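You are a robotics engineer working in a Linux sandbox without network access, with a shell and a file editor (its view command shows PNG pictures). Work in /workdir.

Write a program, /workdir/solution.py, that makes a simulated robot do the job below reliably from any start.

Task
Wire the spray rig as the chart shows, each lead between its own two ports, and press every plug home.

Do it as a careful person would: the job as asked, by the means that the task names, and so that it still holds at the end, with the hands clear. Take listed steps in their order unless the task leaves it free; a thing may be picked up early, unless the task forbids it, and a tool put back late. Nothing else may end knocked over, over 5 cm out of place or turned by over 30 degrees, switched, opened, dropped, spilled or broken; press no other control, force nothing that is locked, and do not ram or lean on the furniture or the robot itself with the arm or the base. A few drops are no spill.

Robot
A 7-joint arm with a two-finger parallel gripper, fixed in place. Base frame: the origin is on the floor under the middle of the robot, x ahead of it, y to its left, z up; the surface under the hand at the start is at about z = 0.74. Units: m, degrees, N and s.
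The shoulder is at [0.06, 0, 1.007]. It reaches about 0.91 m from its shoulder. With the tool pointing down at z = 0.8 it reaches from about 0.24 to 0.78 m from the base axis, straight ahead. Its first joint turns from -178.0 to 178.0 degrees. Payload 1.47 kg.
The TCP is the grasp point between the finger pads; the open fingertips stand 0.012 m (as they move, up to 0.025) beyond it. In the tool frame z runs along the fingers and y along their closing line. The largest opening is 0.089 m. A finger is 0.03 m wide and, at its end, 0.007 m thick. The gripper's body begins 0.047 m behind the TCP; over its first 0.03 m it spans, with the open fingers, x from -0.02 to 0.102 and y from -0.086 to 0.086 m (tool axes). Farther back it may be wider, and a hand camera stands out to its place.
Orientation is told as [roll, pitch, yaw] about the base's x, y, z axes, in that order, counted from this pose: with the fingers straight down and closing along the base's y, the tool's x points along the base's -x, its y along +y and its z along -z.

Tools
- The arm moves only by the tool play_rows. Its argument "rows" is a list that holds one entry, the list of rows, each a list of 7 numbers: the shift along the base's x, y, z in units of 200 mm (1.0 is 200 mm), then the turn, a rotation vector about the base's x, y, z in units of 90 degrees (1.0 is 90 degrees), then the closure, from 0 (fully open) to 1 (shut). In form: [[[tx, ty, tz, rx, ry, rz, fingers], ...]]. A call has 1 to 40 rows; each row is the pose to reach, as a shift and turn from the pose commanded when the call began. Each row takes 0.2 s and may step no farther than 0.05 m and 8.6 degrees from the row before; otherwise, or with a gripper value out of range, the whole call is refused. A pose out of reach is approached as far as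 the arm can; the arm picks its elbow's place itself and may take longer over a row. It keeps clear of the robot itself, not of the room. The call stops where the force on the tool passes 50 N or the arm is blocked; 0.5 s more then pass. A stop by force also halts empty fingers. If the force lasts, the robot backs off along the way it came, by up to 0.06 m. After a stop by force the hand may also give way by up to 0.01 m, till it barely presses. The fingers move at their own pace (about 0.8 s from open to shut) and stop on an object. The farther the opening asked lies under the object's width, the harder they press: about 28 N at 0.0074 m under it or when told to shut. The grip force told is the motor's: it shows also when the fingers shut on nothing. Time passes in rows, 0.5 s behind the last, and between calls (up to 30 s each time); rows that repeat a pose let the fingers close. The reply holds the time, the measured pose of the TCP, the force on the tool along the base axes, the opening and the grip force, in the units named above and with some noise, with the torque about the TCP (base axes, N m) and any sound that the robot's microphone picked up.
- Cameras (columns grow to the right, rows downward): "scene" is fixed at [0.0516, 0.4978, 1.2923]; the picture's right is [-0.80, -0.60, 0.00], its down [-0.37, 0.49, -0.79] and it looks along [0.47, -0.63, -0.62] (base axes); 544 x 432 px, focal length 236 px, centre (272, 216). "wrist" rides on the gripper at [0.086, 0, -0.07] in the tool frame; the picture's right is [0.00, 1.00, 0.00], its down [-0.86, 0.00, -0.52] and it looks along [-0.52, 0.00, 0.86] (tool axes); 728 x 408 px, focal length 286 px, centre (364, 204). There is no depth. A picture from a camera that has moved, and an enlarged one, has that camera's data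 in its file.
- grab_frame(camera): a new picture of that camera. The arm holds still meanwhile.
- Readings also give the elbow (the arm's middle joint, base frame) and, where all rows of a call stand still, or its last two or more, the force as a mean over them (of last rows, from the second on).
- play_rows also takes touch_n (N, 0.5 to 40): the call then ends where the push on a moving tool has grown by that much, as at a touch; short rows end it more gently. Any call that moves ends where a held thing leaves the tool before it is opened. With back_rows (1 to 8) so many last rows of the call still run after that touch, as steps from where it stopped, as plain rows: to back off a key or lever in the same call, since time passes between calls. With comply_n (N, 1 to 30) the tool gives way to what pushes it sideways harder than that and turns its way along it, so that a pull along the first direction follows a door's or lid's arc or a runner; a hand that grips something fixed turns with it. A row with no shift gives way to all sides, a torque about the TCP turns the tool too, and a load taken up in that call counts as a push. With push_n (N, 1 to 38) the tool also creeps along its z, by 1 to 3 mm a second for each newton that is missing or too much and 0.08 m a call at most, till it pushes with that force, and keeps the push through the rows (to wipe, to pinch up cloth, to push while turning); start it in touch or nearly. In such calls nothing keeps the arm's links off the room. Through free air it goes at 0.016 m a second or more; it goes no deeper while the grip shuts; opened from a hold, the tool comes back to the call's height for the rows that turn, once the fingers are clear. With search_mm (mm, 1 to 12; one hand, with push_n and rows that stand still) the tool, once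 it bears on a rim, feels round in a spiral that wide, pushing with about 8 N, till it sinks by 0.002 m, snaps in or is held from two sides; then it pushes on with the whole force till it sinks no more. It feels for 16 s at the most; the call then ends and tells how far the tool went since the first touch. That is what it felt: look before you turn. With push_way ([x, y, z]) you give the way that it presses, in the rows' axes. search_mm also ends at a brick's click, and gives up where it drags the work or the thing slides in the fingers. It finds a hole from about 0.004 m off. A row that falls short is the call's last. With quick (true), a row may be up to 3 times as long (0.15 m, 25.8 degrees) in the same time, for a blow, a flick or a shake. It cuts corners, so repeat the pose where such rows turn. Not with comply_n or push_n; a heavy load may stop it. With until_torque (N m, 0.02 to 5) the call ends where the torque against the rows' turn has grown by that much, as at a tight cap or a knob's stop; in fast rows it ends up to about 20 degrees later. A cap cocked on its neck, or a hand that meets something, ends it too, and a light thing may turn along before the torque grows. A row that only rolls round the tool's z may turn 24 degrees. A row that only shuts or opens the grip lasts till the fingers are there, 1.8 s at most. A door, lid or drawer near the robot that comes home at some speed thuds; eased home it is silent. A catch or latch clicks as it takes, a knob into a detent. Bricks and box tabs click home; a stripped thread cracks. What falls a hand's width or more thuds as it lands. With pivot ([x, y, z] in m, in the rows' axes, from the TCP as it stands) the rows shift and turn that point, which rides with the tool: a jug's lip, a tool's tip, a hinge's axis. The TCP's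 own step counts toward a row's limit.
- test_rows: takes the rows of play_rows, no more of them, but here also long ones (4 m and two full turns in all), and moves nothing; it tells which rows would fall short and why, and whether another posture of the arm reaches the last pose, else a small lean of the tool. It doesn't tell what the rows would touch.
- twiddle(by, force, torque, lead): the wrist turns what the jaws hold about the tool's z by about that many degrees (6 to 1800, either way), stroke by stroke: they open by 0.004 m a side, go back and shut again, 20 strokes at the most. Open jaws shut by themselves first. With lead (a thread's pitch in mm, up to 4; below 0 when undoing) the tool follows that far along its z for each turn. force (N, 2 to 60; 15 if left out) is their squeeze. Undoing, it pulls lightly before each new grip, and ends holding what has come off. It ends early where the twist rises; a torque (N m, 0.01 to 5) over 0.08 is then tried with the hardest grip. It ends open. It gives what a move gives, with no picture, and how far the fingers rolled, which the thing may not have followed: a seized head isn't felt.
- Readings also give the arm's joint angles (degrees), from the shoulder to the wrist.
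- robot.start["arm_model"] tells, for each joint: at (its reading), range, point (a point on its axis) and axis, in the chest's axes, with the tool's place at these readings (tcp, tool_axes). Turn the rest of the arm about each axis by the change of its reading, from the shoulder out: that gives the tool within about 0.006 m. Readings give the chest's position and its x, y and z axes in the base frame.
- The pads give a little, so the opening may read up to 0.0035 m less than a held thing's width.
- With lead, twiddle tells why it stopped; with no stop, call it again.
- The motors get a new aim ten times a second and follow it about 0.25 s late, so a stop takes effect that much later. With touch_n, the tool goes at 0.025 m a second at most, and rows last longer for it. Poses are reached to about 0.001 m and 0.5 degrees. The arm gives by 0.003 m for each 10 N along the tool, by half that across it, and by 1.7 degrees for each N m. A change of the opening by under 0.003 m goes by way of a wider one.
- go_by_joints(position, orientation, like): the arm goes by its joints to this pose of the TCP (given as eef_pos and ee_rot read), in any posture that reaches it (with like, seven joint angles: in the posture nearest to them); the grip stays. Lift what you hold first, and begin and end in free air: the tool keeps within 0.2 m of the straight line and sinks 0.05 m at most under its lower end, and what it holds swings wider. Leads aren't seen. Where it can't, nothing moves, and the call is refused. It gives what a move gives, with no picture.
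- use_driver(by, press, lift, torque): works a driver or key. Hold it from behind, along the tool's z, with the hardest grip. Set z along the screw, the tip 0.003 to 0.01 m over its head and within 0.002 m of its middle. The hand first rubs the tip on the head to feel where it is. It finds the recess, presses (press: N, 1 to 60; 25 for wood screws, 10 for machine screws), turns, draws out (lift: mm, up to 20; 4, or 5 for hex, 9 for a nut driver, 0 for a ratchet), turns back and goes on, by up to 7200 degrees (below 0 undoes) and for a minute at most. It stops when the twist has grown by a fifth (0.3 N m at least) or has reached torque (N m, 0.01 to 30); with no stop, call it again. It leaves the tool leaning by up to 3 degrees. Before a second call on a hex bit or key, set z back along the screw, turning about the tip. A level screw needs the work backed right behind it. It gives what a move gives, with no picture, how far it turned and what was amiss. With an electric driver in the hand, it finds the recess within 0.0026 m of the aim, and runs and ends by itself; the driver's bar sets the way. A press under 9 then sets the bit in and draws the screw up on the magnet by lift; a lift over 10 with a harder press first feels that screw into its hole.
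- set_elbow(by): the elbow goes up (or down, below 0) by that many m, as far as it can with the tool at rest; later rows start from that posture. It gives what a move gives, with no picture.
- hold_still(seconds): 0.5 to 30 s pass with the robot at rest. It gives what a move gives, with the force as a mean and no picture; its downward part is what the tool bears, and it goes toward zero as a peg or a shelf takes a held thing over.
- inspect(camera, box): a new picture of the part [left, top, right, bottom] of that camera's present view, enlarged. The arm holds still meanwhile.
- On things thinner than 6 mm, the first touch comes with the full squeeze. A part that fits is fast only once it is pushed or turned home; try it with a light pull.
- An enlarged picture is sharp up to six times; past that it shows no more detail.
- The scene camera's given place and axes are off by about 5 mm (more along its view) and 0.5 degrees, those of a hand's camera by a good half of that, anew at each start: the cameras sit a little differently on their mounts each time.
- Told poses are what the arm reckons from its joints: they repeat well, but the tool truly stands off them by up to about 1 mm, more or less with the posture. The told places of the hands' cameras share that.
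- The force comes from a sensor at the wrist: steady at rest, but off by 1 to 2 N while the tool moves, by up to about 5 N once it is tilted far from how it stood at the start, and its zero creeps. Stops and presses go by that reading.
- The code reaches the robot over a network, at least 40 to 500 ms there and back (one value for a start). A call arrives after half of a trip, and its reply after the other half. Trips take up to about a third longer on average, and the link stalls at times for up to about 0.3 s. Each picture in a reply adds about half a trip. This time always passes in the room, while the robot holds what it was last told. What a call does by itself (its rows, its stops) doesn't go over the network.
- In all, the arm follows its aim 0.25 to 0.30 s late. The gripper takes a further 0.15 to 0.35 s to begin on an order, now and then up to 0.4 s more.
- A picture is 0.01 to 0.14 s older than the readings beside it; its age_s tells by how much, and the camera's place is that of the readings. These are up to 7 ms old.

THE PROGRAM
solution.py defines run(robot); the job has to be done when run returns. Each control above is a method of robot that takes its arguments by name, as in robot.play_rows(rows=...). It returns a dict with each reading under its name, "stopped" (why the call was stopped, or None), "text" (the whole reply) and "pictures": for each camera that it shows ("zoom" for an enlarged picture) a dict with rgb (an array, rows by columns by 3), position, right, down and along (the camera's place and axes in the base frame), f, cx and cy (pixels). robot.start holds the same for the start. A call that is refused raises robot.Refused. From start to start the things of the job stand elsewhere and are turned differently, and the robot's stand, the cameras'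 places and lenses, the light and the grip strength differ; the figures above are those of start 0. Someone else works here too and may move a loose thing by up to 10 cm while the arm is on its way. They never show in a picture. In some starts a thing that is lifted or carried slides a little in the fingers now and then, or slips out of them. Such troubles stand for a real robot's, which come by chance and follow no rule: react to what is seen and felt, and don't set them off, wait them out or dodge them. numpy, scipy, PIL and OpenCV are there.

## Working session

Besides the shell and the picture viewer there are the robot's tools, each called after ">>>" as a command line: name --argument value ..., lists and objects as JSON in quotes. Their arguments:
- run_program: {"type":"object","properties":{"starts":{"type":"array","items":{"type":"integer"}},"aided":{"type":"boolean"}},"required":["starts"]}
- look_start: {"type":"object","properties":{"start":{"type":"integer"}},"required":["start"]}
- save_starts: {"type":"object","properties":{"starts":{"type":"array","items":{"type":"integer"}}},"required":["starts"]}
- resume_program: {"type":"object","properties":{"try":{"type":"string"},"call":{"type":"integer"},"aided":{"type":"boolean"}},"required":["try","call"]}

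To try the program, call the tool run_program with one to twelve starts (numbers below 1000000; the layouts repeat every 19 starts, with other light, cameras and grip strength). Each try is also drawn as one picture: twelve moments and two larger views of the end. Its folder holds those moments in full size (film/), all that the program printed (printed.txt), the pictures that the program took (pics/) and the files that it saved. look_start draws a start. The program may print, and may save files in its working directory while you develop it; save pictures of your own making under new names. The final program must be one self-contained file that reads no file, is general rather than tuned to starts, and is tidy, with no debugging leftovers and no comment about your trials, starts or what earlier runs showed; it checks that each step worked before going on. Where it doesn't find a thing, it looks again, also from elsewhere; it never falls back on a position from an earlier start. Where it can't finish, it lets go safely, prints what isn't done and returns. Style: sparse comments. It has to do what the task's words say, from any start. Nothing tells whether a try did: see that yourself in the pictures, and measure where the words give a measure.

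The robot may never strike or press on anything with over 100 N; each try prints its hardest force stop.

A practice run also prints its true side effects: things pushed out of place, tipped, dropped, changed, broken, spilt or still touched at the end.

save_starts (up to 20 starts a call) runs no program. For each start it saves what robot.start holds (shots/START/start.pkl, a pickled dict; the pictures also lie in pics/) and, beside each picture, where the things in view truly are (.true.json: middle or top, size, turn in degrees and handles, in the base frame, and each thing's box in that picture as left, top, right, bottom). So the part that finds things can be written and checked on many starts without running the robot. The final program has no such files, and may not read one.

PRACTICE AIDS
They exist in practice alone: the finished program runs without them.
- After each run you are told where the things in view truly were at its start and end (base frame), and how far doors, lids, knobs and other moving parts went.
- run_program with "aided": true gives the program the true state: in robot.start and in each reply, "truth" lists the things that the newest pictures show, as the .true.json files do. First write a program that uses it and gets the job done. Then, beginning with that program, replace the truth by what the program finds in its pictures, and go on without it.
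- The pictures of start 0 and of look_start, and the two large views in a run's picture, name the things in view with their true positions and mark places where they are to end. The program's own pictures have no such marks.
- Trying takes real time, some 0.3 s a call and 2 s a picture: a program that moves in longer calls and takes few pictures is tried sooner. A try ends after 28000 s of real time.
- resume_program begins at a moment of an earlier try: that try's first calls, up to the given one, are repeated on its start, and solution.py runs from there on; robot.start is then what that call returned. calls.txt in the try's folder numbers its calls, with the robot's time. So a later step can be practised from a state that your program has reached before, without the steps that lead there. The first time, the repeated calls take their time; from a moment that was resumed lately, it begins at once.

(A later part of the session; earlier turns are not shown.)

```bash
cd /workdir; ls runs/003_start0 runs/003_start0/pics runs/003_start0/film; cat runs/003_start0/calls.txt | cut -c1-200 | head -8; cat > dev/tile.py <<'E'
import sys,cv2,numpy as np
out=sys.argv[1]; cols=int(sys.argv[2]); fs=sys.argv[3:]
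ims=[cv2.imread(f) for f in fs]
h=max(i.shape[0] for i in ims); w=max(i.shape[1] for i in ims)
o=[]
for f,i in zip(fs,ims):
    c=np.zeros((h,w,3),np.uint8); c[:i.shape[0],:i.shape[1]]=i
    cv2.putText(c,f.split('/')[-1][:-4],(4,16),0,0.55,(255,0,255),1); o.append(c)
while len(o)%cols: o.append(o[0]*0)
cv2.imwrite(out,np.vstack([np.hstack(o[i:i+cols]) for i in range(0,len(o),cols)]))
E
python3 dev/tile.py dev/a.png 2 $(ls runs/003_start0/pics/*.png | grep -v 000_ | head -6);  python3 dev/tile.py dev/b.png 2 $(ls runs/003_start0/pics/*.png | grep -v 000_ | tail -6); grep -E "eef_pos|ee_rot|joint ang|allow|stop" runs/003_start0/printed.txt | cut -c1-150; python3 -c "
import pickle
L=pickle.load(open('runs/003_start0/log.pkl','rb'))
seen={}
for r in L:
    for t in r.get('truth',[]):
        seen[t['name']]=t
for t in seen.values(): print(t)
print(L[0].keys())
"
```

```text
runs/003_start0:
calls.txt
film
film.png
log.pkl
pics
printed.txt
solution.py

runs/003_start0/film:
00_0s.png
01_0s.png
02_6s.png
03_6s.png
04_6s.png
05_6s.png
06_11s.png
07_11s.png
08_11s.png
09_11s.png
10_15s.png
11_15s.png

runs/003_start0/pics:
000_scene.json
000_scene.png
000_wrist.json
000_wrist.png
002_wrist.json
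002_wrist.png
004_wrist.json
004_wrist.png
007_wrist.json
007_wrist.png
008_zoom.json
008_zoom.png
010_wrist.json
010_wrist.png
012_wrist.json
012_wrist.png
013_zoom.json
013_zoom.png
016_wrist.json
016_wrist.png
017_zoom.json
017_zoom.png
019_wrist.json
019_wrist.png
020_zoom.json
020_zoom.png
022_wrist.json
022_wrist.png
1 1.4 s play_rows
2 1.4 s grab_frame
3 3.1 s play_rows
4 3.1 s grab_frame
5 5.8 s play_rows
6 5.8 s grab_frame
7 5.9 s inspect
8 7.3 s play_rows
eef_pos: [0.501, -0.0698, 1.0494]
ee_rot: [0.0, 0.0, 0.0]
joint angles: [85.4, -41.4, -69.6, 107.8, -38.3, 89.4, -157.8]
joints allow a turn about the tool's z of: [360.0, -30.0]
chest axes: [[1.0, 0.0, 0.0], [0.0, 1.0, 0.0], [0.0, 0.0, 1.0]] [] ['stopped', 'text', 'time', 'eef_pos', 'ee_rot', 'wrist_force', 'moment', 'gripper_
eef_pos: [0.5305, -0.0693, 1.0497]
ee_rot: [0.1, 25.1, -0.1]
joint angles: [129.3, -43.4, -103.9, 69.2, -34.6, 120.0, -162.3]
joints allow a turn about the tool's z of: [360.0, -30.0]
chest axes: [[1.0, 0.0001, 0.0], [-0.0001, 1.0, 0.0], [0.0, 0.0, 1.0]] [] ['stopped', 'text', 'time', 'eef_pos', 'ee_rot', 'wrist_force', 'moment', 'g
eef_pos: [0.5501, -0.0693, 0.9499]
ee_rot: [-0.1, -44.9, -0.1]
joint angles: [65.2, -41.1, -79.5, 142.7, -94.2, 21.0, -122.3]
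joints allow a turn about the tool's z of: [300.0, -50.0]
chest axes: [[1.0, 0.0, 0.0], [0.0, 1.0, 0.0], [0.0, 0.0, 1.0]] [] ['stopped', 'text', 'time', 'eef_pos', 'ee_rot', 'wrist_force', 'moment', 'gripper_
eef_pos: [0.5001, -0.0702, 0.9501]
ee_rot: [0.2, -65.0, -0.1]
joint angles: [53.8, -63.0, -80.7, 155.9, -145.7, 26.2, -93.2]
joints allow a turn about the tool's z of: [310.0, -140.0]
chest axes: [[1.0, 0.0, 0.0], [0.0, 1.0, 0.0], [0.0, 0.0, 1.0]] [] ['stopped', 'text', 'time', 'eef_pos', 'ee_rot', 'wrist_force', 'moment', 'gripper_
eef_pos: [0.6004, -0.0699, 0.8302]
ee_rot: [-0.1, -19.9, 0.3]
joint angles: [103.0, -46.1, -107.8, 123.1, -70.8, 38.9, -142.0]
joints allow a turn about the tool's z of: [360.0, -30.0]
chest axes: [[1.0, 0.0001, 0.0], [-0.0001, 1.0, 0.0], [0.0, 0.0, 1.0]] [] ['stopped', 'text', 'time', 'eef_pos', 'ee_rot', 'wrist_force', 'moment', 'g
eef_pos: [0.6202, -0.0696, 0.7901]
ee_rot: [0.0, 0.0, -0.2]
joint angles: [121.3, -56.0, -114.7, 101.2, -57.4, 63.4, -152.9]
joints allow a turn about the tool's z of: [360.0, -20.0]
chest axes: [[1.0, 0.0, 0.0], [0.0, 1.0, 0.0], [0.0, 0.0, 1.0]] [] ['stopped', 'text', 'time', 'eef_pos', 'ee_rot', 'wrist_force', 'moment', 'gripper_
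eef_pos: [0.5621, -0.0439, 0.8197]
ee_rot: [-0.1, 0.2, -75.0]
joint angles: [116.1, -38.3, -115.1, 116.8, -43.7, 54.0, -80.3]
joints allow a turn about the tool's z of: [280.0, -110.0]
chest axes: [[1.0, 0.0, 0.0], [0.0, 1.0, 0.0], [0.0, 0.0, 1.0]] [] ['stopped', 'text', 'time', 'eef_pos', 'ee_rot', 'wrist_force', 'moment', 'gripper_
eef_pos: [0.5625, -0.0439, 0.7696]
ee_rot: [-0.1, 0.3, -74.9]
joint angles: [121.1, -42.7, -122.2, 117.1, -49.1, 49.0, -77.3]
joints allow a turn about the tool's z of: [280.0, -110.0]
chest axes: [[1.0, 0.0, 0.0], [0.0, 1.0, 0.0], [0.0, 0.0, 1.0]] [] ['stopped', 'text', 'time', 'eef_pos', 'ee_rot', 'wrist_force', 'moment', 'gripper_
{'name': 'red lead', 'centre': [0.573, 0.102, 0.743], 'corners': [[0.602, -0.01, 0.747], [0.589, 0.208, 0.742], [0.556, 0.205, 0.742], [0.556, -0.023, 0.747]], 'top_z': 0.747}
{'name': 'red plug', 'centre': [0.608, -0.031, 0.747], 'size': [0.015, 0.015, 0.048], 'yaw': 105.0, 'tilt': 90, 'foot_top_z': [0.74, 0.755]}
{'name': 'blue lead', 'centre': [0.503, -0.29, 0.744], 'corners': [[0.541, -0.382, 0.742], [0.503, -0.167, 0.747], [0.454, -0.18, 0.747], [0.501, -0.39, 0.742]], 'top_z': 0.747}
{'name': 'blue plug', 'centre': [0.499, -0.145, 0.747], 'size': [0.015, 0.015, 0.048], 'yaw': -81.0, 'tilt': 90, 'foot_top_z': [0.74, 0.755]}
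{'name': 'yellow lead', 'centre': [0.52, 0.206, 0.743], 'corners': [[0.543, 0.303, 0.742], [0.507, 0.307, 0.742], [0.49, 0.089, 0.747], [0.538, 0.086, 0.747]], 'top_z': 0.747}
{'name': 'yellow plug', 'centre': [0.536, 0.064, 0.747], 'size': [0.015, 0.015, 0.048], 'yaw': 16.0, 'tilt': 90, 'foot_top_z': [0.74, 0.755]}
{'name': 'green lead', 'centre': [0.552, -0.258, 0.744], 'corners': [[0.637, -0.174, 0.747], [0.601, -0.147, 0.748], [0.475, -0.328, 0.745], [0.506, -0.347, 0.749]], 'top_z': 0.749}
{'name': 'green plug', 'centre': [0.649, -0.156, 0.747], 'size': [0.015, 0.015, 0.048], 'yaw': -21.0, 'tilt': 90, 'foot_top_z': [0.74, 0.755]}
{'name': 'wiring chart', 'centre': [0.879, -0.083, 0.918], 'size': [0.42, 0.193, 0.355], 'yaw': -91.0, 'tilt': 0, 'foot_top_z': [0.74, 1.095]}
dict_keys(['stopped', 'text', 'taken', 'truth', 'pictures'])
```

View /workdir/dev/a.png

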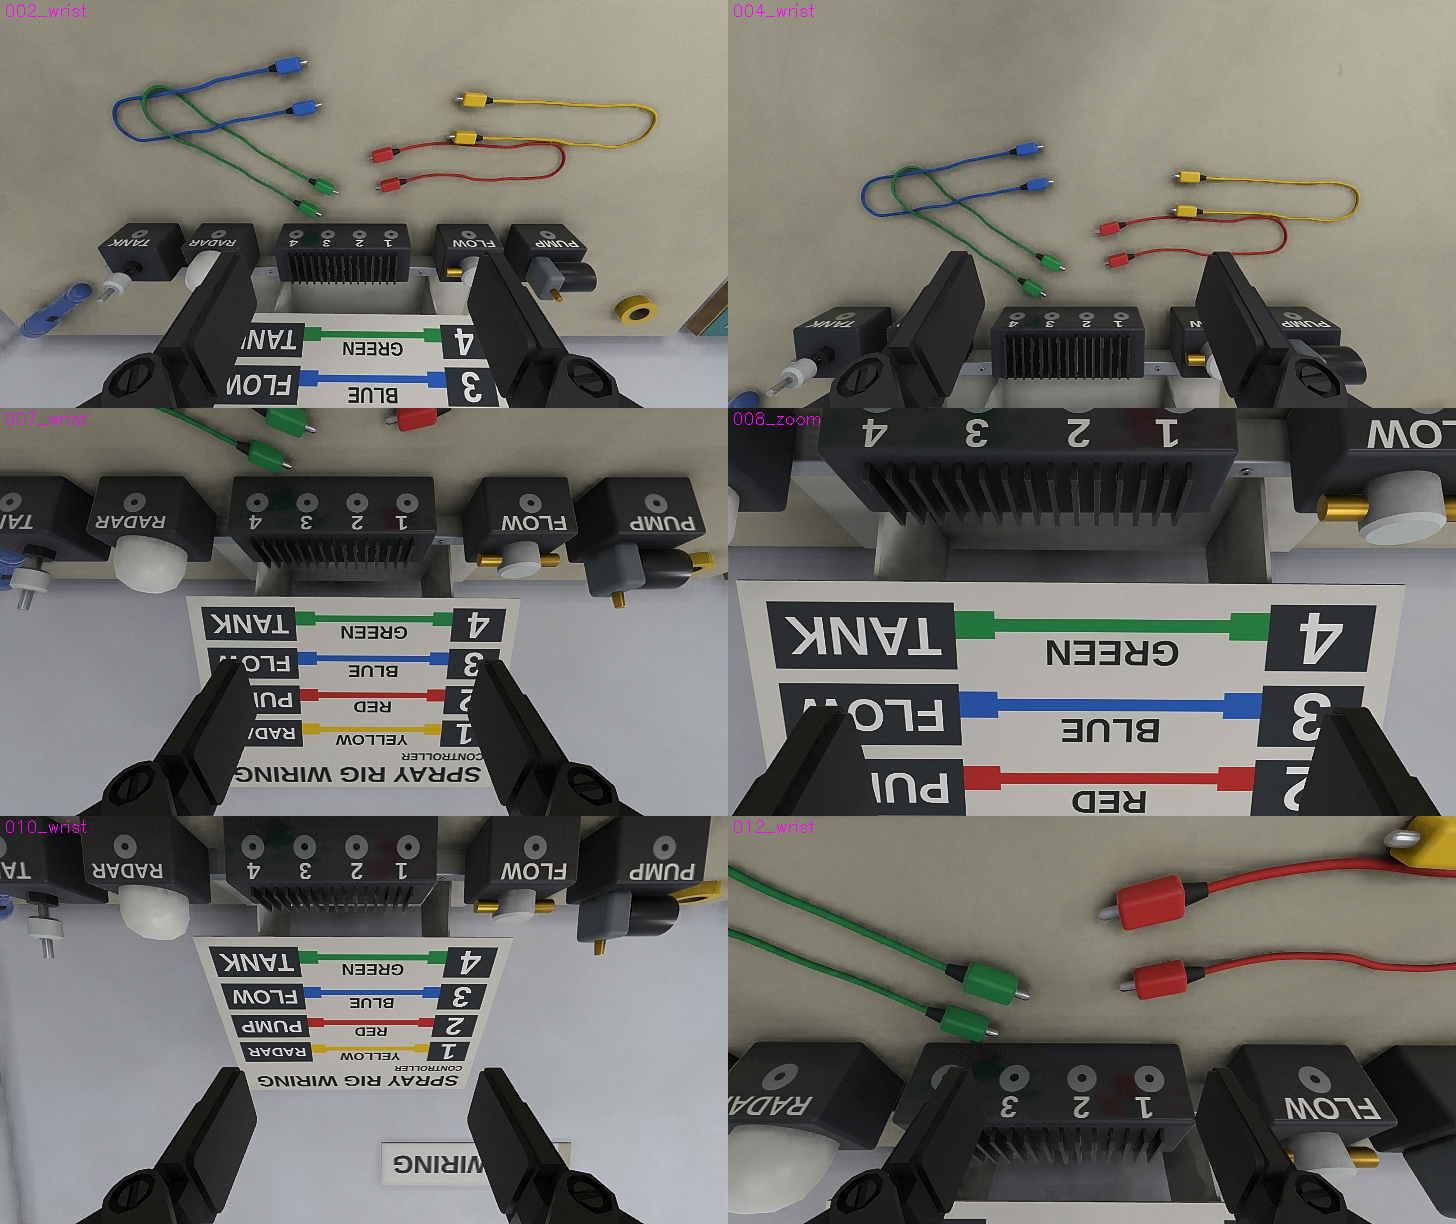

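View /workdir/dev/b.png

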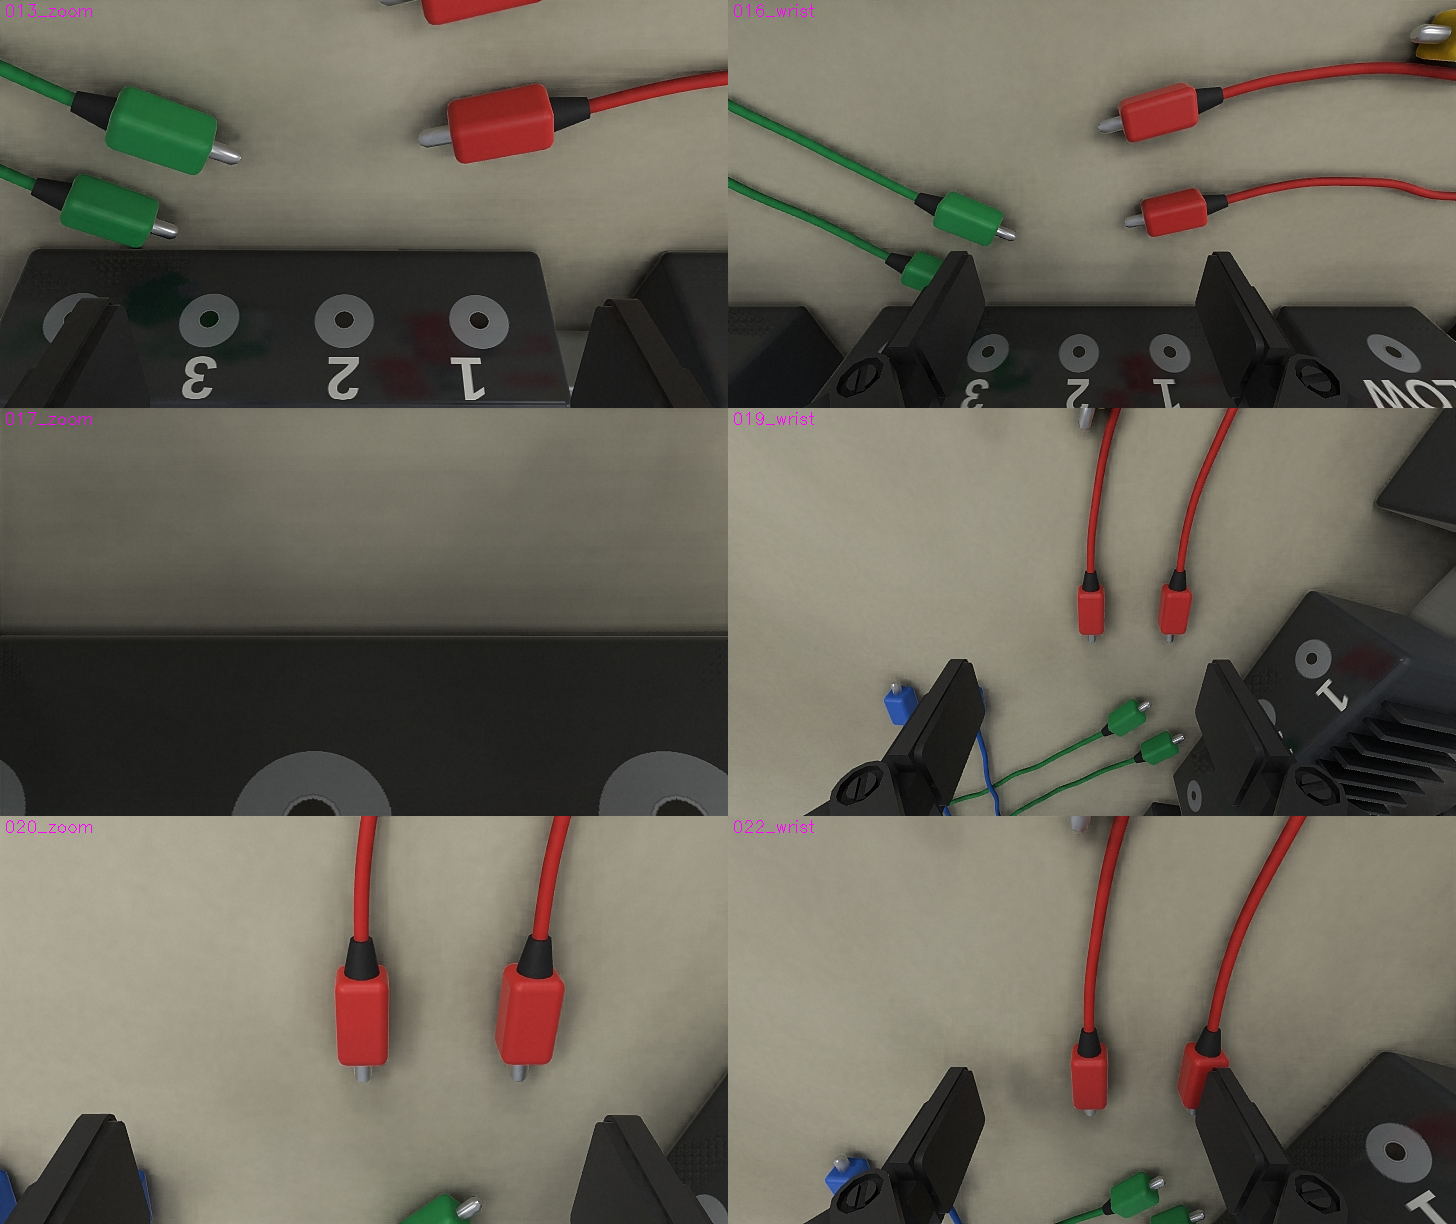

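View /workdir/runs/003_start0/film.png

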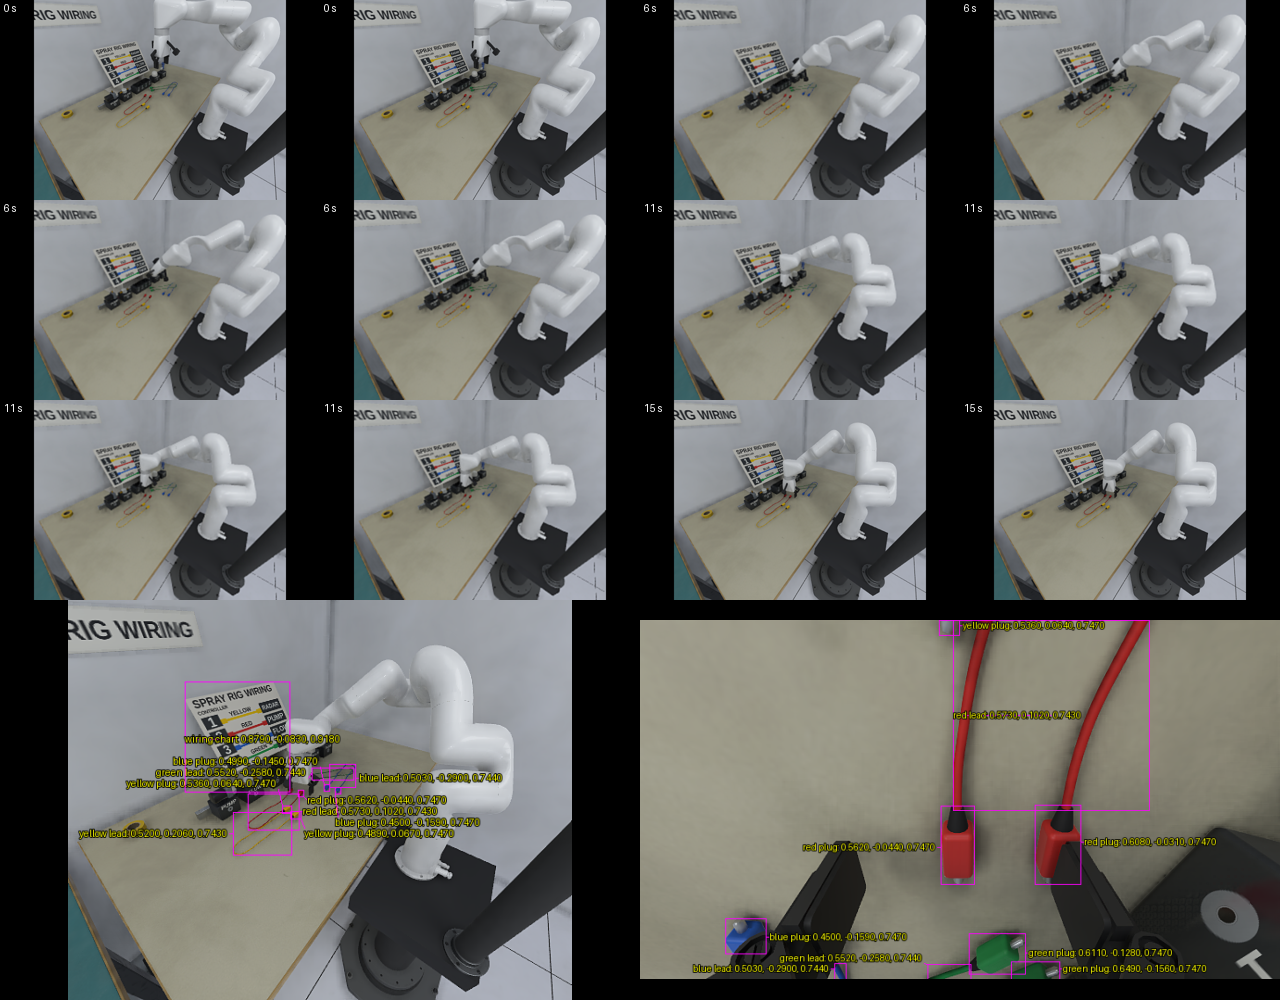

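```bash
cd /workdir; cat > dev/common.py <<'E'
import json, cv2, numpy as np
def load(path):
    path=path.replace('.png','')
    d=json.load(open(path+'.json'))
    d={k:(np.array(v) if isinstance(v,list) else v) for k,v in d.items()}
    d['rgb']=np.ascontiguousarray(cv2.imread(path+'.png')[:,:,::-1])
    return d
def ray(p,u,v):
    d=p['along']+p['right']*(u-p['cx'])/p['f']+p['down']*(v-p['cy'])/p['f']
    return d/np.linalg.norm(d)
def tri(obs):
    A=np.zeros((3,3));b=np.zeros(3)
    for p,u,v in obs:
        d=ray(p,u,v);M=np.eye(3)-np.outer(d,d);A+=M;b+=M@p['position']
    X=np.linalg.solve(A,b)
    return X,[np.round(proj(p,X)-[u,v],2) for p,u,v in obs]
def proj(p,X):
    d=np.asarray(X)-p['position'];z=d@p['along']
    return np.stack([p['cx']+p['f']*(d@p['right'])/z,p['cy']+p['f']*(d@p['down'])/z],-1)
def onz(p,u,v,z):
    d=ray(p,u,v);return p['position']+d*(z-p['position'][2])/d[2]
def rect(p,o,ex,ey,w,h):
    g=np.asarray(o)+np.arange(w)[None,:,None]*np.asarray(ex)+np.arange(h)[:,None,None]*np.asarray(ey)
    uv=(proj(p,g)-0.5).astype(np.float32)
    return cv2.remap(p['rgb'],uv[...,0],uv[...,1],cv2.INTER_CUBIC)
E
cat > dev/t1.py <<'E'
from common import *
np.set_printoptions(precision=4,suppress=True)
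L=lambda n:load('../runs/003_start0/pics/'+n)
a,b,c,d,e,f=L('007_wrist'),L('010_wrist'),L('012_wrist'),L('013_zoom'),L('016_wrist'),L('002_wrist')
print('p1',tri([(a,407.5,502-408),(b,408,847-816),(d,479,321),(e,1170-728,352),(f,391,235),(L('019_wrist'),1312-728,659-408)]))
print('p2',tri([(a,357.5,502-408),(b,356.5,847-816),(d,344.5,320.5),(e,1079-728,352),(f,359.5,235)]))
print('p3',tri([(a,307.5,502-408),(b,305,847-816),(d,209.5,320),(e,988.5-728,352),(f,328,235)]))
print('flow',tri([(a,531.5,502-408),(b,535.5,847-816),(e,1393-728,352),(f,469,235)]))
print('pump',tri([(a,656,503-408),(b,663,847-816),(f,547,235)]))
print('radar',tri([(a,134,502-408),(b,125,847-816),(f,219,235)]))
print('tank',tri([(a,10,502-408),(f,141,235)]))
print('digit2 top',tri([(a,357.5,530-408),(b,356.5,880-816),(d,344,399),(f,359.5,247)]))
print('base',onz(d,344,250,.74),onz(e,1079-728,306,.74))
z=L('020_zoom')
for v in (936,965,978,1065,1082): print(v,[onz(z,362,v-816,h) for h in (.7475,.755)])
im=rect(b,[0.7005,0.30,0.92],[0,-.0005,0],[0,0,-.0005],1500,400)
im2=rect(d,[0.58,-0.17,0.7475],[0,.000125,0],[.000125,0,0],1500,500)
cv2.imwrite('a.png',np.vstack([im,im2])[:,:,::-1])
E
cd dev; python3 t1.py; python3 - <<'E'
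import json,glob
for s in range(20):
    T={}
    for c in ('scene','wrist'):
        for t in json.load(open(f'/workdir/shots/{s}/pics/000_{c}.true.json'))['things']:
            T[(t['name'],tuple(t['centre']))]=t
    print(s,' '.join(f"{k[0][:1]}{k[1][0]:.2f},{k[1][1]:.2f},{k[1][2]:.3f}" +(f"/t{t['tilt']}" if t['tilt']!=90 else '')+(f" yaw{t['yaw']}" if 'chart' in k[0] else '') for k,t in sorted(T.items()) if 'lead' not in k[0]))
E
```

```text
p1 (array([ 0.6813, -0.0271,  0.7707]), [array([-0.03,  0.29]), array([ 0.47, -0.42]), array([ 0.43, -1.12]), array([-0.64,  0.43]), array([0.15, 0.14]), array([-0.42,  0.7 ])])
p2 (array([ 0.6804, -0.0752,  0.7714]), [array([-0.25,  0.27]), array([-0.05, -0.2 ]), array([ 0.28, -0.69]), array([0.1 , 0.61]), array([ 0.09, -0.09])])
p3 (array([ 0.6802, -0.123 ,  0.7716]), [array([-0.28,  0.26]), array([-0.45, -0.16]), array([ 0.57, -0.57]), array([0.41, 0.69]), array([ 0.17, -0.14])])
flow (array([0.6806, 0.091 , 0.7711]), [array([-0.18,  0.25]), array([ 0.85, -0.25]), array([-0.34,  0.31]), array([-0.25, -0.09])])
pump (array([0.6811, 0.2097, 0.7711]), [array([-0.4 , -0.34]), array([1.08, 0.15]), array([-0.3 ,  0.18])])
radar (array([ 0.6806, -0.289 ,  0.7715]), [array([0.24, 0.32]), array([-0.6 , -0.24]), array([0.18, 0.02])])
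tank (array([ 0.6804, -0.4082,  0.7714]), [array([0.26, 0.14]), array([-0.06, -0.06])])
digit2 top (array([ 0.6801, -0.0749,  0.8005]), [array([-0.21, -0.48]), array([ 0.34, -0.32]), array([-0.43,  1.83]), array([0.01, 0.11])])
base [ 0.6825 -0.0763  0.74  ] [ 0.682  -0.0766  0.74  ]
936 [array([ 0.5551, -0.0172,  0.7475]), array([ 0.5543, -0.0142,  0.755 ])]
965 [array([ 0.5573, -0.0255,  0.7475]), array([ 0.5564, -0.022 ,  0.755 ])]
978 [array([ 0.5583, -0.0293,  0.7475]), array([ 0.5574, -0.0257,  0.755 ])]
1065 [array([ 0.566 , -0.058 ,  0.7475]), array([ 0.5646, -0.0528,  0.755 ])]
1082 [array([ 0.5677, -0.0643,  0.7475]), array([ 0.5662, -0.0588,  0.755 ])]
0 b0.45,-0.16,0.747 b0.50,-0.14,0.747 g0.61,-0.13,0.747 g0.65,-0.16,0.747 r0.56,-0.04,0.747 r0.61,-0.03,0.747 y0.49,0.07,0.747 y0.54,0.06,0.747
1 b0.43,-0.09,0.747 b0.48,-0.11,0.747 g0.62,-0.11,0.747 g0.67,-0.12,0.747 r0.58,0.08,0.747 r0.62,0.09,0.747 y0.43,0.11,0.747 y0.48,0.12,0.747
2 b0.48,-0.16,0.747 b0.52,-0.13,0.747 g0.59,-0.12,0.747 g0.64,-0.13,0.747 r0.59,-0.02,0.747 r0.64,-0.03,0.747 y0.55,0.10,0.747 y0.59,0.13,0.747
3 b0.45,-0.24,0.747 b0.49,-0.24,0.747 g0.61,-0.31,0.747 g0.66,-0.31,0.747 r0.58,-0.08,0.747 r0.63,-0.06,0.747 y0.44,-0.05,0.747 y0.48,-0.04,0.747
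4 b0.40,-0.09,0.747 b0.45,-0.09,0.747 g0.59,-0.18,0.747 g0.64,-0.17,0.747 r0.55,-0.07,0.747 r0.59,-0.06,0.747 w0.87,-0.11,0.918/t0 yaw-91.0 y0.49,0.07,0.747 y0.54,0.06,0.747
5 b0.44,-0.21,0.747 b0.49,-0.21,0.747 g0.56,-0.20,0.747 g0.61,-0.20,0.747 r0.54,-0.12,0.747 r0.58,-0.12,0.747 y0.48,-0.03,0.747 y0.52,0.00,0.747
6 b0.49,-0.15,0.747 b0.53,-0.15,0.747 g0.60,-0.20,0.747 g0.65,-0.18,0.747 r0.61,-0.09,0.747 r0.65,-0.07,0.747 y0.46,0.01,0.747 y0.51,-0.01,0.748
7 b0.47,-0.20,0.747 b0.52,-0.20,0.747 g0.62,-0.20,0.747 g0.66,-0.22,0.747 r0.64,0.01,0.751/t91 r0.70,0.02,0.753/t88 y0.56,-0.11,0.747 y0.60,-0.13,0.747
8 b0.46,-0.29,0.747 b0.51,-0.29,0.747 g0.55,-0.27,0.747 g0.60,-0.26,0.747 r0.51,-0.11,0.747 r0.56,-0.11,0.747 y0.49,-0.02,0.747 y0.53,0.00,0.747
9 b0.45,-0.24,0.747 b0.49,-0.26,0.747 g0.62,-0.16,0.747 g0.66,-0.18,0.747 r0.56,-0.11,0.747 r0.61,-0.10,0.747 y0.48,0.01,0.747 y0.52,0.02,0.747
10 b0.45,-0.16,0.747 b0.48,-0.18,0.748/t89 g0.58,-0.11,0.747 g0.62,-0.13,0.747 r0.59,-0.02,0.747 r0.64,-0.01,0.747 y0.48,-0.05,0.747 y0.52,-0.05,0.747
11 b0.45,-0.37,0.747 b0.49,-0.40,0.747 g0.62,-0.32,0.747 g0.66,-0.34,0.747 r0.53,-0.27,0.747 r0.57,-0.25,0.747 y0.43,-0.12,0.747 y0.47,-0.13,0.747
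12 b0.40,-0.08,0.747 b0.45,-0.10,0.747 g0.52,-0.19,0.747 g0.56,-0.17,0.747 r0.57,-0.09,0.747 r0.61,-0.07,0.747 y0.49,0.01,0.747 y0.53,0.00,0.747
13 b0.41,-0.19,0.747 b0.46,-0.18,0.747 g0.59,-0.26,0.747 g0.64,-0.28,0.747 r0.58,-0.12,0.747 r0.62,-0.15,0.747 y0.46,-0.06,0.747 y0.50,-0.05,0.747
14 b0.43,-0.15,0.747 b0.47,-0.13,0.747 g0.54,-0.19,0.747 g0.58,-0.17,0.747 r0.58,-0.09,0.747 r0.63,-0.09,0.747 y0.44,-0.03,0.747 y0.49,-0.02,0.747
15 b0.48,-0.21,0.747 b0.53,-0.19,0.747 g0.61,-0.32,0.747 g0.65,-0.30,0.747 r0.62,-0.11,0.747 r0.66,-0.14,0.747 y0.51,-0.09,0.747 y0.56,-0.09,0.747
16 b0.43,-0.15,0.747 b0.47,-0.12,0.747 g0.52,-0.21,0.747 g0.56,-0.20,0.747 r0.59,-0.08,0.747 r0.64,-0.09,0.747 w0.88,-0.19,0.918/t0 yaw-91.0 y0.45,-0.02,0.747 y0.49,-0.01,0.747
17 b0.58,-0.13,0.747 b0.61,-0.16,0.747 g0.53,-0.26,0.747 g0.57,-0.27,0.747 r0.63,-0.04,0.747 r0.67,-0.02,0.747 y0.46,-0.09,0.747 y0.51,-0.09,0.747
18 b0.50,-0.08,0.747 b0.55,-0.09,0.747 g0.61,-0.20,0.747 g0.65,-0.17,0.747 r0.59,0.05,0.747 r0.63,0.04,0.747 y0.40,-0.09,0.747 y0.44,-0.08,0.747
19 b0.45,-0.16,0.747 b0.50,-0.14,0.747 g0.61,-0.13,0.747 g0.65,-0.16,0.747 r0.56,-0.04,0.747 r0.61,-0.03,0.747 y0.49,0.07,0.747 y0.54,0.06,0.747
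```

View /workdir/dev/a.png

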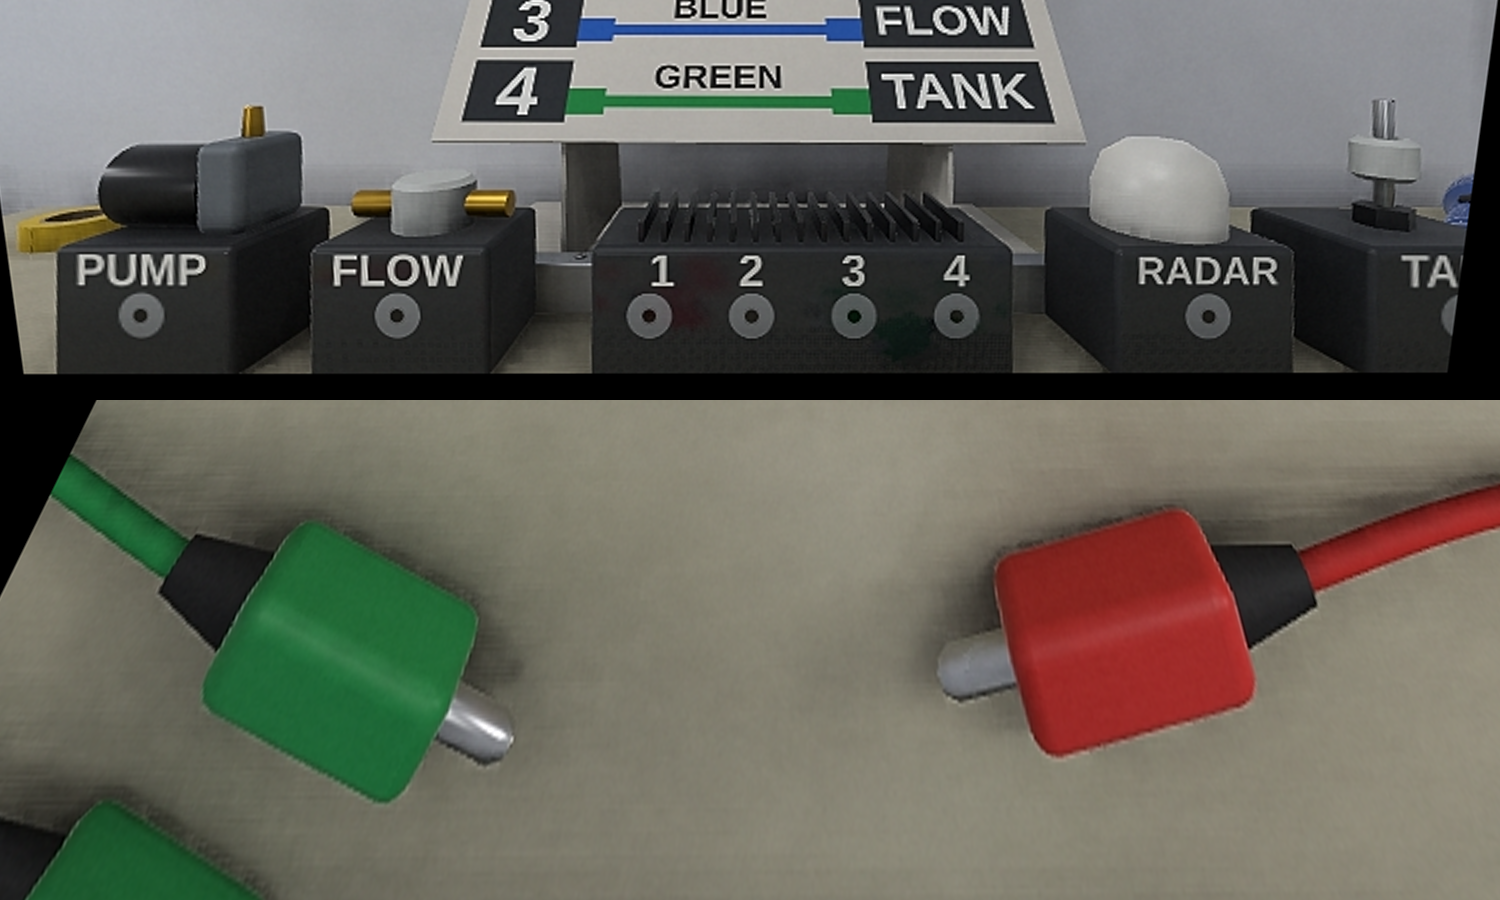

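```bash
cd /workdir/dev; cat > t2.py <<'E'
from common import *
ims=[]
for s in range(19):
    p=load(f'../shots/{s}/pics/000_wrist')
    im=rect(p,[0.65,-0.65,0.771],[0,.001,0],[.0015,0,0],1050,64)
    for k in range(0,1050,50): im[:(8 if k%100==50 else 3),k]=(255,0,255)
    im[33,::10]=(0,255,255)
    cv2.putText(im,str(s),(1010,40),0,0.6,(255,0,255),2)
    ims.append(im)
im=np.vstack(ims)
top=np.zeros((20,1050,3),np.uint8)
for k in range(50,1050,100): cv2.putText(top,f'{-0.65+k/1000:.1f}',(k-15,15),0,0.5,(255,255,255),1)
cv2.imwrite('a.png',np.vstack([top,im])[:,:,::-1])
E
python3 t2.py
```

```text
(no output)
```

View /workdir/dev/a.png

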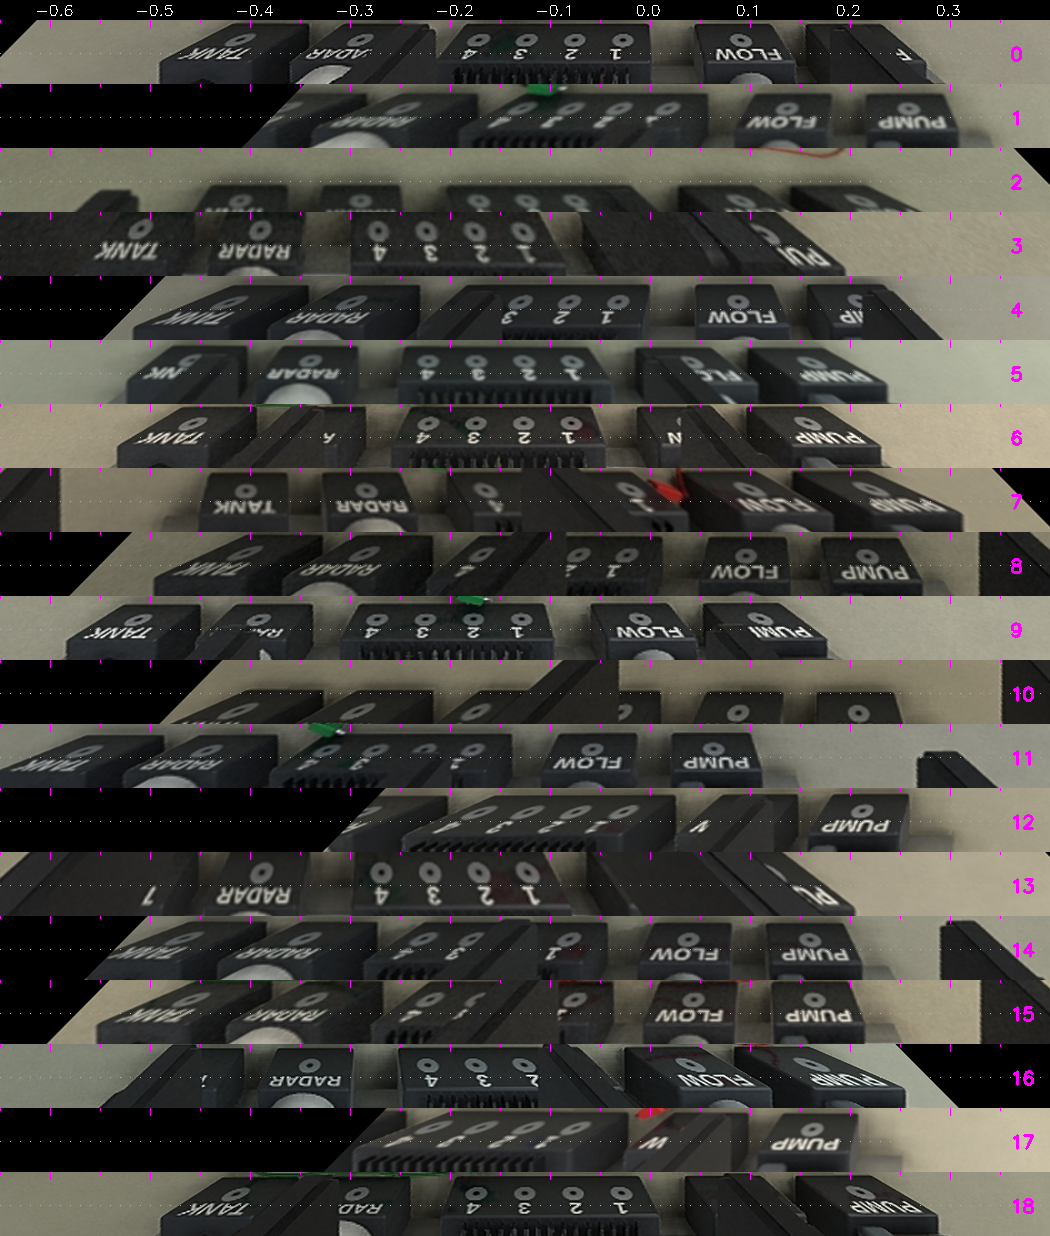

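```bash
cd /workdir; cat > dev/exlib.py <<'E'
import numpy as np, pickle
from scipy.spatial.transform import Rotation as Rot
np.set_printoptions(precision=4,suppress=True)
def E(*e): return Rot.from_euler('xyz',e,degrees=True)
class X:
    def __init__(s,robot):
        s.r=robot; s.sync(robot.start); s.g=0; s.log=[]
    def sync(s,rep):
        s.P=np.array(rep['eef_pos']); s.R=E(*rep['ee_rot'])
    def show(s,rep,tag=''):
        known=('time','eef_pos','ee_rot','wrist_force','moment','gripper_width','finger_force','joint angles','elbow','chest','joints allow')
        extra=[l for l in rep['text'].split('\n') if not l.startswith(known)]
        print(tag,rep['time'],rep['eef_pos'],rep['ee_rot'],'F',rep['wrist_force'],'M',rep['moment'],'w',rep['gripper_width'],rep['finger_force'],[int(j) for j in rep['joint angles']],rep['stopped'],extra)
    def rows(s,p,r,g,step=0.04):
        d=np.array(p)-s.P; rv=(r*s.R.inv()).as_rotvec(degrees=True)
        n=int(max(np.linalg.norm(d)/step,np.linalg.norm(rv)/8))+1
        return [[float(x) for x in list(d*i/n/0.2)+list(rv*i/n/90)+[g]] for i in list(range(1,n+1))+[n]]
    def go(s,p=None,r=None,g=None,step=0.04,tag='',**kw):
        p=s.P if p is None else np.array(p,float); r=s.R if r is None else r
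        if g is not None: s.g=g
        rep=s.r.play_rows(rows=[s.rows(p,r,s.g,step)],**kw)
        s.P,s.R=p,r
        if rep['stopped'] or 'push_n' in kw: s.sync(rep)
        s.show(rep,tag); s.last=rep
        return rep
    def pic(s,box=None,cam='wrist',name=None):
        rep=s.r.grab_frame(camera=cam) if box is None else s.r.inspect(camera=cam,box=box)
        if name: print('   ',[(t['centre'],t['yaw'],t['tilt']) for t in rep.get('truth',[]) if t['name']==name+' plug'])
        return rep
    def scene(s,half=45,name=None):
        c=s.r.start['pictures']['scene']; d=s.P+[0,0,.03]-c['position']
        u=c['cx']+c['f']*(d@c['right'])/(d@c['along']); v=c['cy']+c['f']*(d@c['down'])/(d@c['along'])
        return s.pic([int(u-half),int(v-half*.8),int(u+half),int(v+half*.8)],'scene',name)
E
cat dev/exlib.py - > solution.py <<'E'
def run(robot):
    x=X(robot)
    x.go([0.38,0,0.80],E(0,0,0))
    for g in (0,0.5,0.65,0.8,1):
        x.go([0.38,0,0.775],g=g,tag='g%s'%g)
        x.go([0.38,0,0.745],step=0.002,touch_n=3,tag='touch')
        x.go(tag='zero')
    x.go([0.38,0,0.82],g=0.62)
    x.go([0.562-.001,-0.044+.004,0.82],E(0,0,-75)); x.pic(name='red')
    x.go([0.562-.001,-0.044+.004,0.767],step=0.015); x.pic(name='red'); x.scene()
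    x.go(g=1); x.pic(name='red')
    x.go(x.P+[0,0,.06]); x.pic(name='red')
    x.go([0.62,-0.0752,0.82],E(0,0,0))
    x.go([0.645,-0.0752,0.791]); x.pic(name='red'); x.scene()
    for i in range(12):
        r=x.go(x.P+[0.002,0,0],tag='in')
        if abs(r['wrist_force'][0])>25: break
    x.pic(name='red'); x.scene()
    x.go(g=0.65)
    x.go(x.P+[-.01,0,.06]); x.pic(name='red'); x.scene()
    print(robot.test_rows(rows=[x.rows([0.665,-0.408,0.791],E(0,0,0),0)]))
    print(robot.test_rows(rows=[x.rows([0.665,-0.56,0.791],E(0,0,0),0)[-1:]]))
    print(robot.test_rows(rows=[x.rows([0.5,-0.15,0.791],E(0,0,90),0)[-1:]]))
    print(robot.test_rows(rows=[x.rows([0.5,-0.15,0.791],E(0,0,-90),0)[-1:]]))
    x.go([0.5,-0.07,1.0],E(0,0,0),g=0); x.pic(name='red')
E
```

```text
(no output)
```

>>> run_program --starts '[0]' --aided true

```text
start 0: the program ran to its end; ended at 56 s after 54 calls; force stops 0; side effects: none; picture: runs/004_start0/film.png
truly, at the start (base frame, m): red lead middle [0.573, 0.102, 0.743]; red plug middle [0.562, -0.044, 0.747], turned 95.0 degrees; red plug middle [0.608, -0.031, 0.747], turned 105.0 degrees; blue lead middle [0.503, -0.29, 0.744]; blue plug middle [0.45, -0.159, 0.747], turned -69.0 degrees; blue plug middle [0.499, -0.145, 0.747], turned -81.0 degrees; yellow lead middle [0.52, 0.206, 0.743]; yellow plug middle [0.489, 0.067, 0.747], turned -29.0 degrees; yellow plug middle [0.536, 0.064, 0.747], turned 16.0 degrees; green lead middle [0.552, -0.258, 0.744]; green plug middle [0.611, -0.128, 0.747], turned -16.0 degrees; green plug middle [0.649, -0.156, 0.747], turned -21.0 degrees
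truly, at the end (base frame, m): red lead middle [0.544, 0.028, 0.75]; red plug middle [0.666, -0.076, 0.772], turned 59.0 degrees; red plug middle [0.608, -0.031, 0.747], turned 151.0 degrees; blue lead middle [0.503, -0.29, 0.744]; blue plug middle [0.45, -0.159, 0.747], turned -69.0 degrees; blue plug middle [0.499, -0.145, 0.747], turned -81.0 degrees; yellow lead middle [0.52, 0.206, 0.743]; yellow plug middle [0.489, 0.067, 0.747], turned 80.0 degrees; yellow plug middle [0.536, 0.064, 0.747], turned 87.0 degrees; green lead middle [0.552, -0.258, 0.744]; green plug middle [0.611, -0.128, 0.747], turned -16.0 degrees; green plug middle [0.649, -0.156, 0.747], turned -21.0 degrees; wiring chart middle [0.879, -0.083, 0.918], turned -91.0 degrees
.755]}, {'name': 'wiring chart', 'centre': [0.879, -0.083, 0.918], 'size': [0.42, 0.193, 0.355], 'yaw': -91.0, 'tilt': 0, 'foot_top_z': [0.74, 1.095]}], 'pictures': {}}
{'stopped': None, 'text': 'every row is in reach', 'every row is in reach': '', 'truth': [{'name': 'red lead', 'centre': [0.544, 0.028, 0.75], 'corners': [[0.644, -0.076, 0.772], [0.504, 0.104, 0.75], [0.455, 0.072, 0.744], [0.644, -0.076, 0.772]], 'top_z': 0.772}, {'name': 'red plug', 'centre': [0.666, -0.076, 0.772], 'size': [0.015, 0.015, 0.048], 'yaw': 59.0, 'tilt': 90, 'foot_top_z': [0.764, 0.78]}, {'name': 'red plug', 'centre': [0.608, -0.031, 0.747], 'size': [0.015, 0.015, 0.048], 'yaw': 151.0, 'tilt': 90, 'foot_top_z': [0.74, 0.755]}, {'name': 'blue lead', 'centre': [0.503, -0.29, 0.744], 'corners': [[0.541, -0.382, 0.742], [0.503, -0.167, 0.747], [0.454, -0.18, 0.747], [0.501, -0.39, 0.742]], 'top_z': 0.747}, {'name': 'blue plug', 'centre': [0.45, -0.159, 0.747], 'size': [0.015, 0.015, 0.048], 'yaw': -69.0, 'tilt': 90, 'foot_top_z': [0.74, 0.755]},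 {'name': 'blue plug', 'centre': [0.499, -0.145, 0.747], 'size': [0.015, 0.015, 0.048], 'yaw': -81.0, 'tilt': 90, 'foot_top_z': [0.74, 0.755]}, {'name': 'yellow lead', 'centre': [0.52, 0.206, 0.743], 'corners': [[0.543, 0.303, 0.742], [0.507, 0.307, 0.742], [0.49, 0.088, 0.747], [0.538, 0.086, 0.747]], 'top_z': 0.747}, {'name': 'yellow plug', 'centre': [0.489, 0.067, 0.747], 'size': [0.015, 0.015, 0.048], 'yaw': 80.0, 'tilt': 90, 'foot_top_z': [0.74, 0.755]}, {'name': 'yellow plug', 'centre': [0.536, 0.064, 0.747], 'size': [0.015, 0.015, 0.048], 'yaw': 87.0, 'tilt': 90, 'foot_top_z': [0.74, 0.755]}, {'name': 'green lead', 'centre': [0.552, -0.258, 0.744], 'corners': [[0.637, -0.174, 0.747], [0.601, -0.147, 0.748], [0.475, -0.328, 0.745], [0.506, -0.347, 0.749]], 'top_z': 0.749}, {'name': 'green plug', 'centre': [0.611, -0.128, 0.747], 'size': [0.015, 0.015, 0.048], 'yaw': -16.0, 'tilt': 90, 'foot_top_z': [0.74, 0.755]}, {'name': 'green plug', 'centre': [0.649, -0.156, 0.747], 'size': [0.015, 0.015, 0.048], 'yaw': -21.0, 'tilt': 90, 'foot_top_z': [0.74, 0.755]}, {'name': 'wiring chart', 'centre': [0.879, -0.083, 0.918], 'size': [0.42, 0.193, 0.355], 'yaw': -91.0, 'tilt': 0, 'foot_top_z': [0.74, 1.095]}], 'pictures': {}}
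 56.0 [0.4994, -0.0709, 0.9994] [0.0, 0.2, -0.1] F [0.0, 0.1, 0.2] M [-0.02, 0.0, -0.01] w 0.0887 0.0 [83, -40, -73, 115, -39, 81, -157] None []
    [([0.666, -0.076, 0.772], 59.0, 90), ([0.608, -0.031, 0.747], 151.0, 90)]
```

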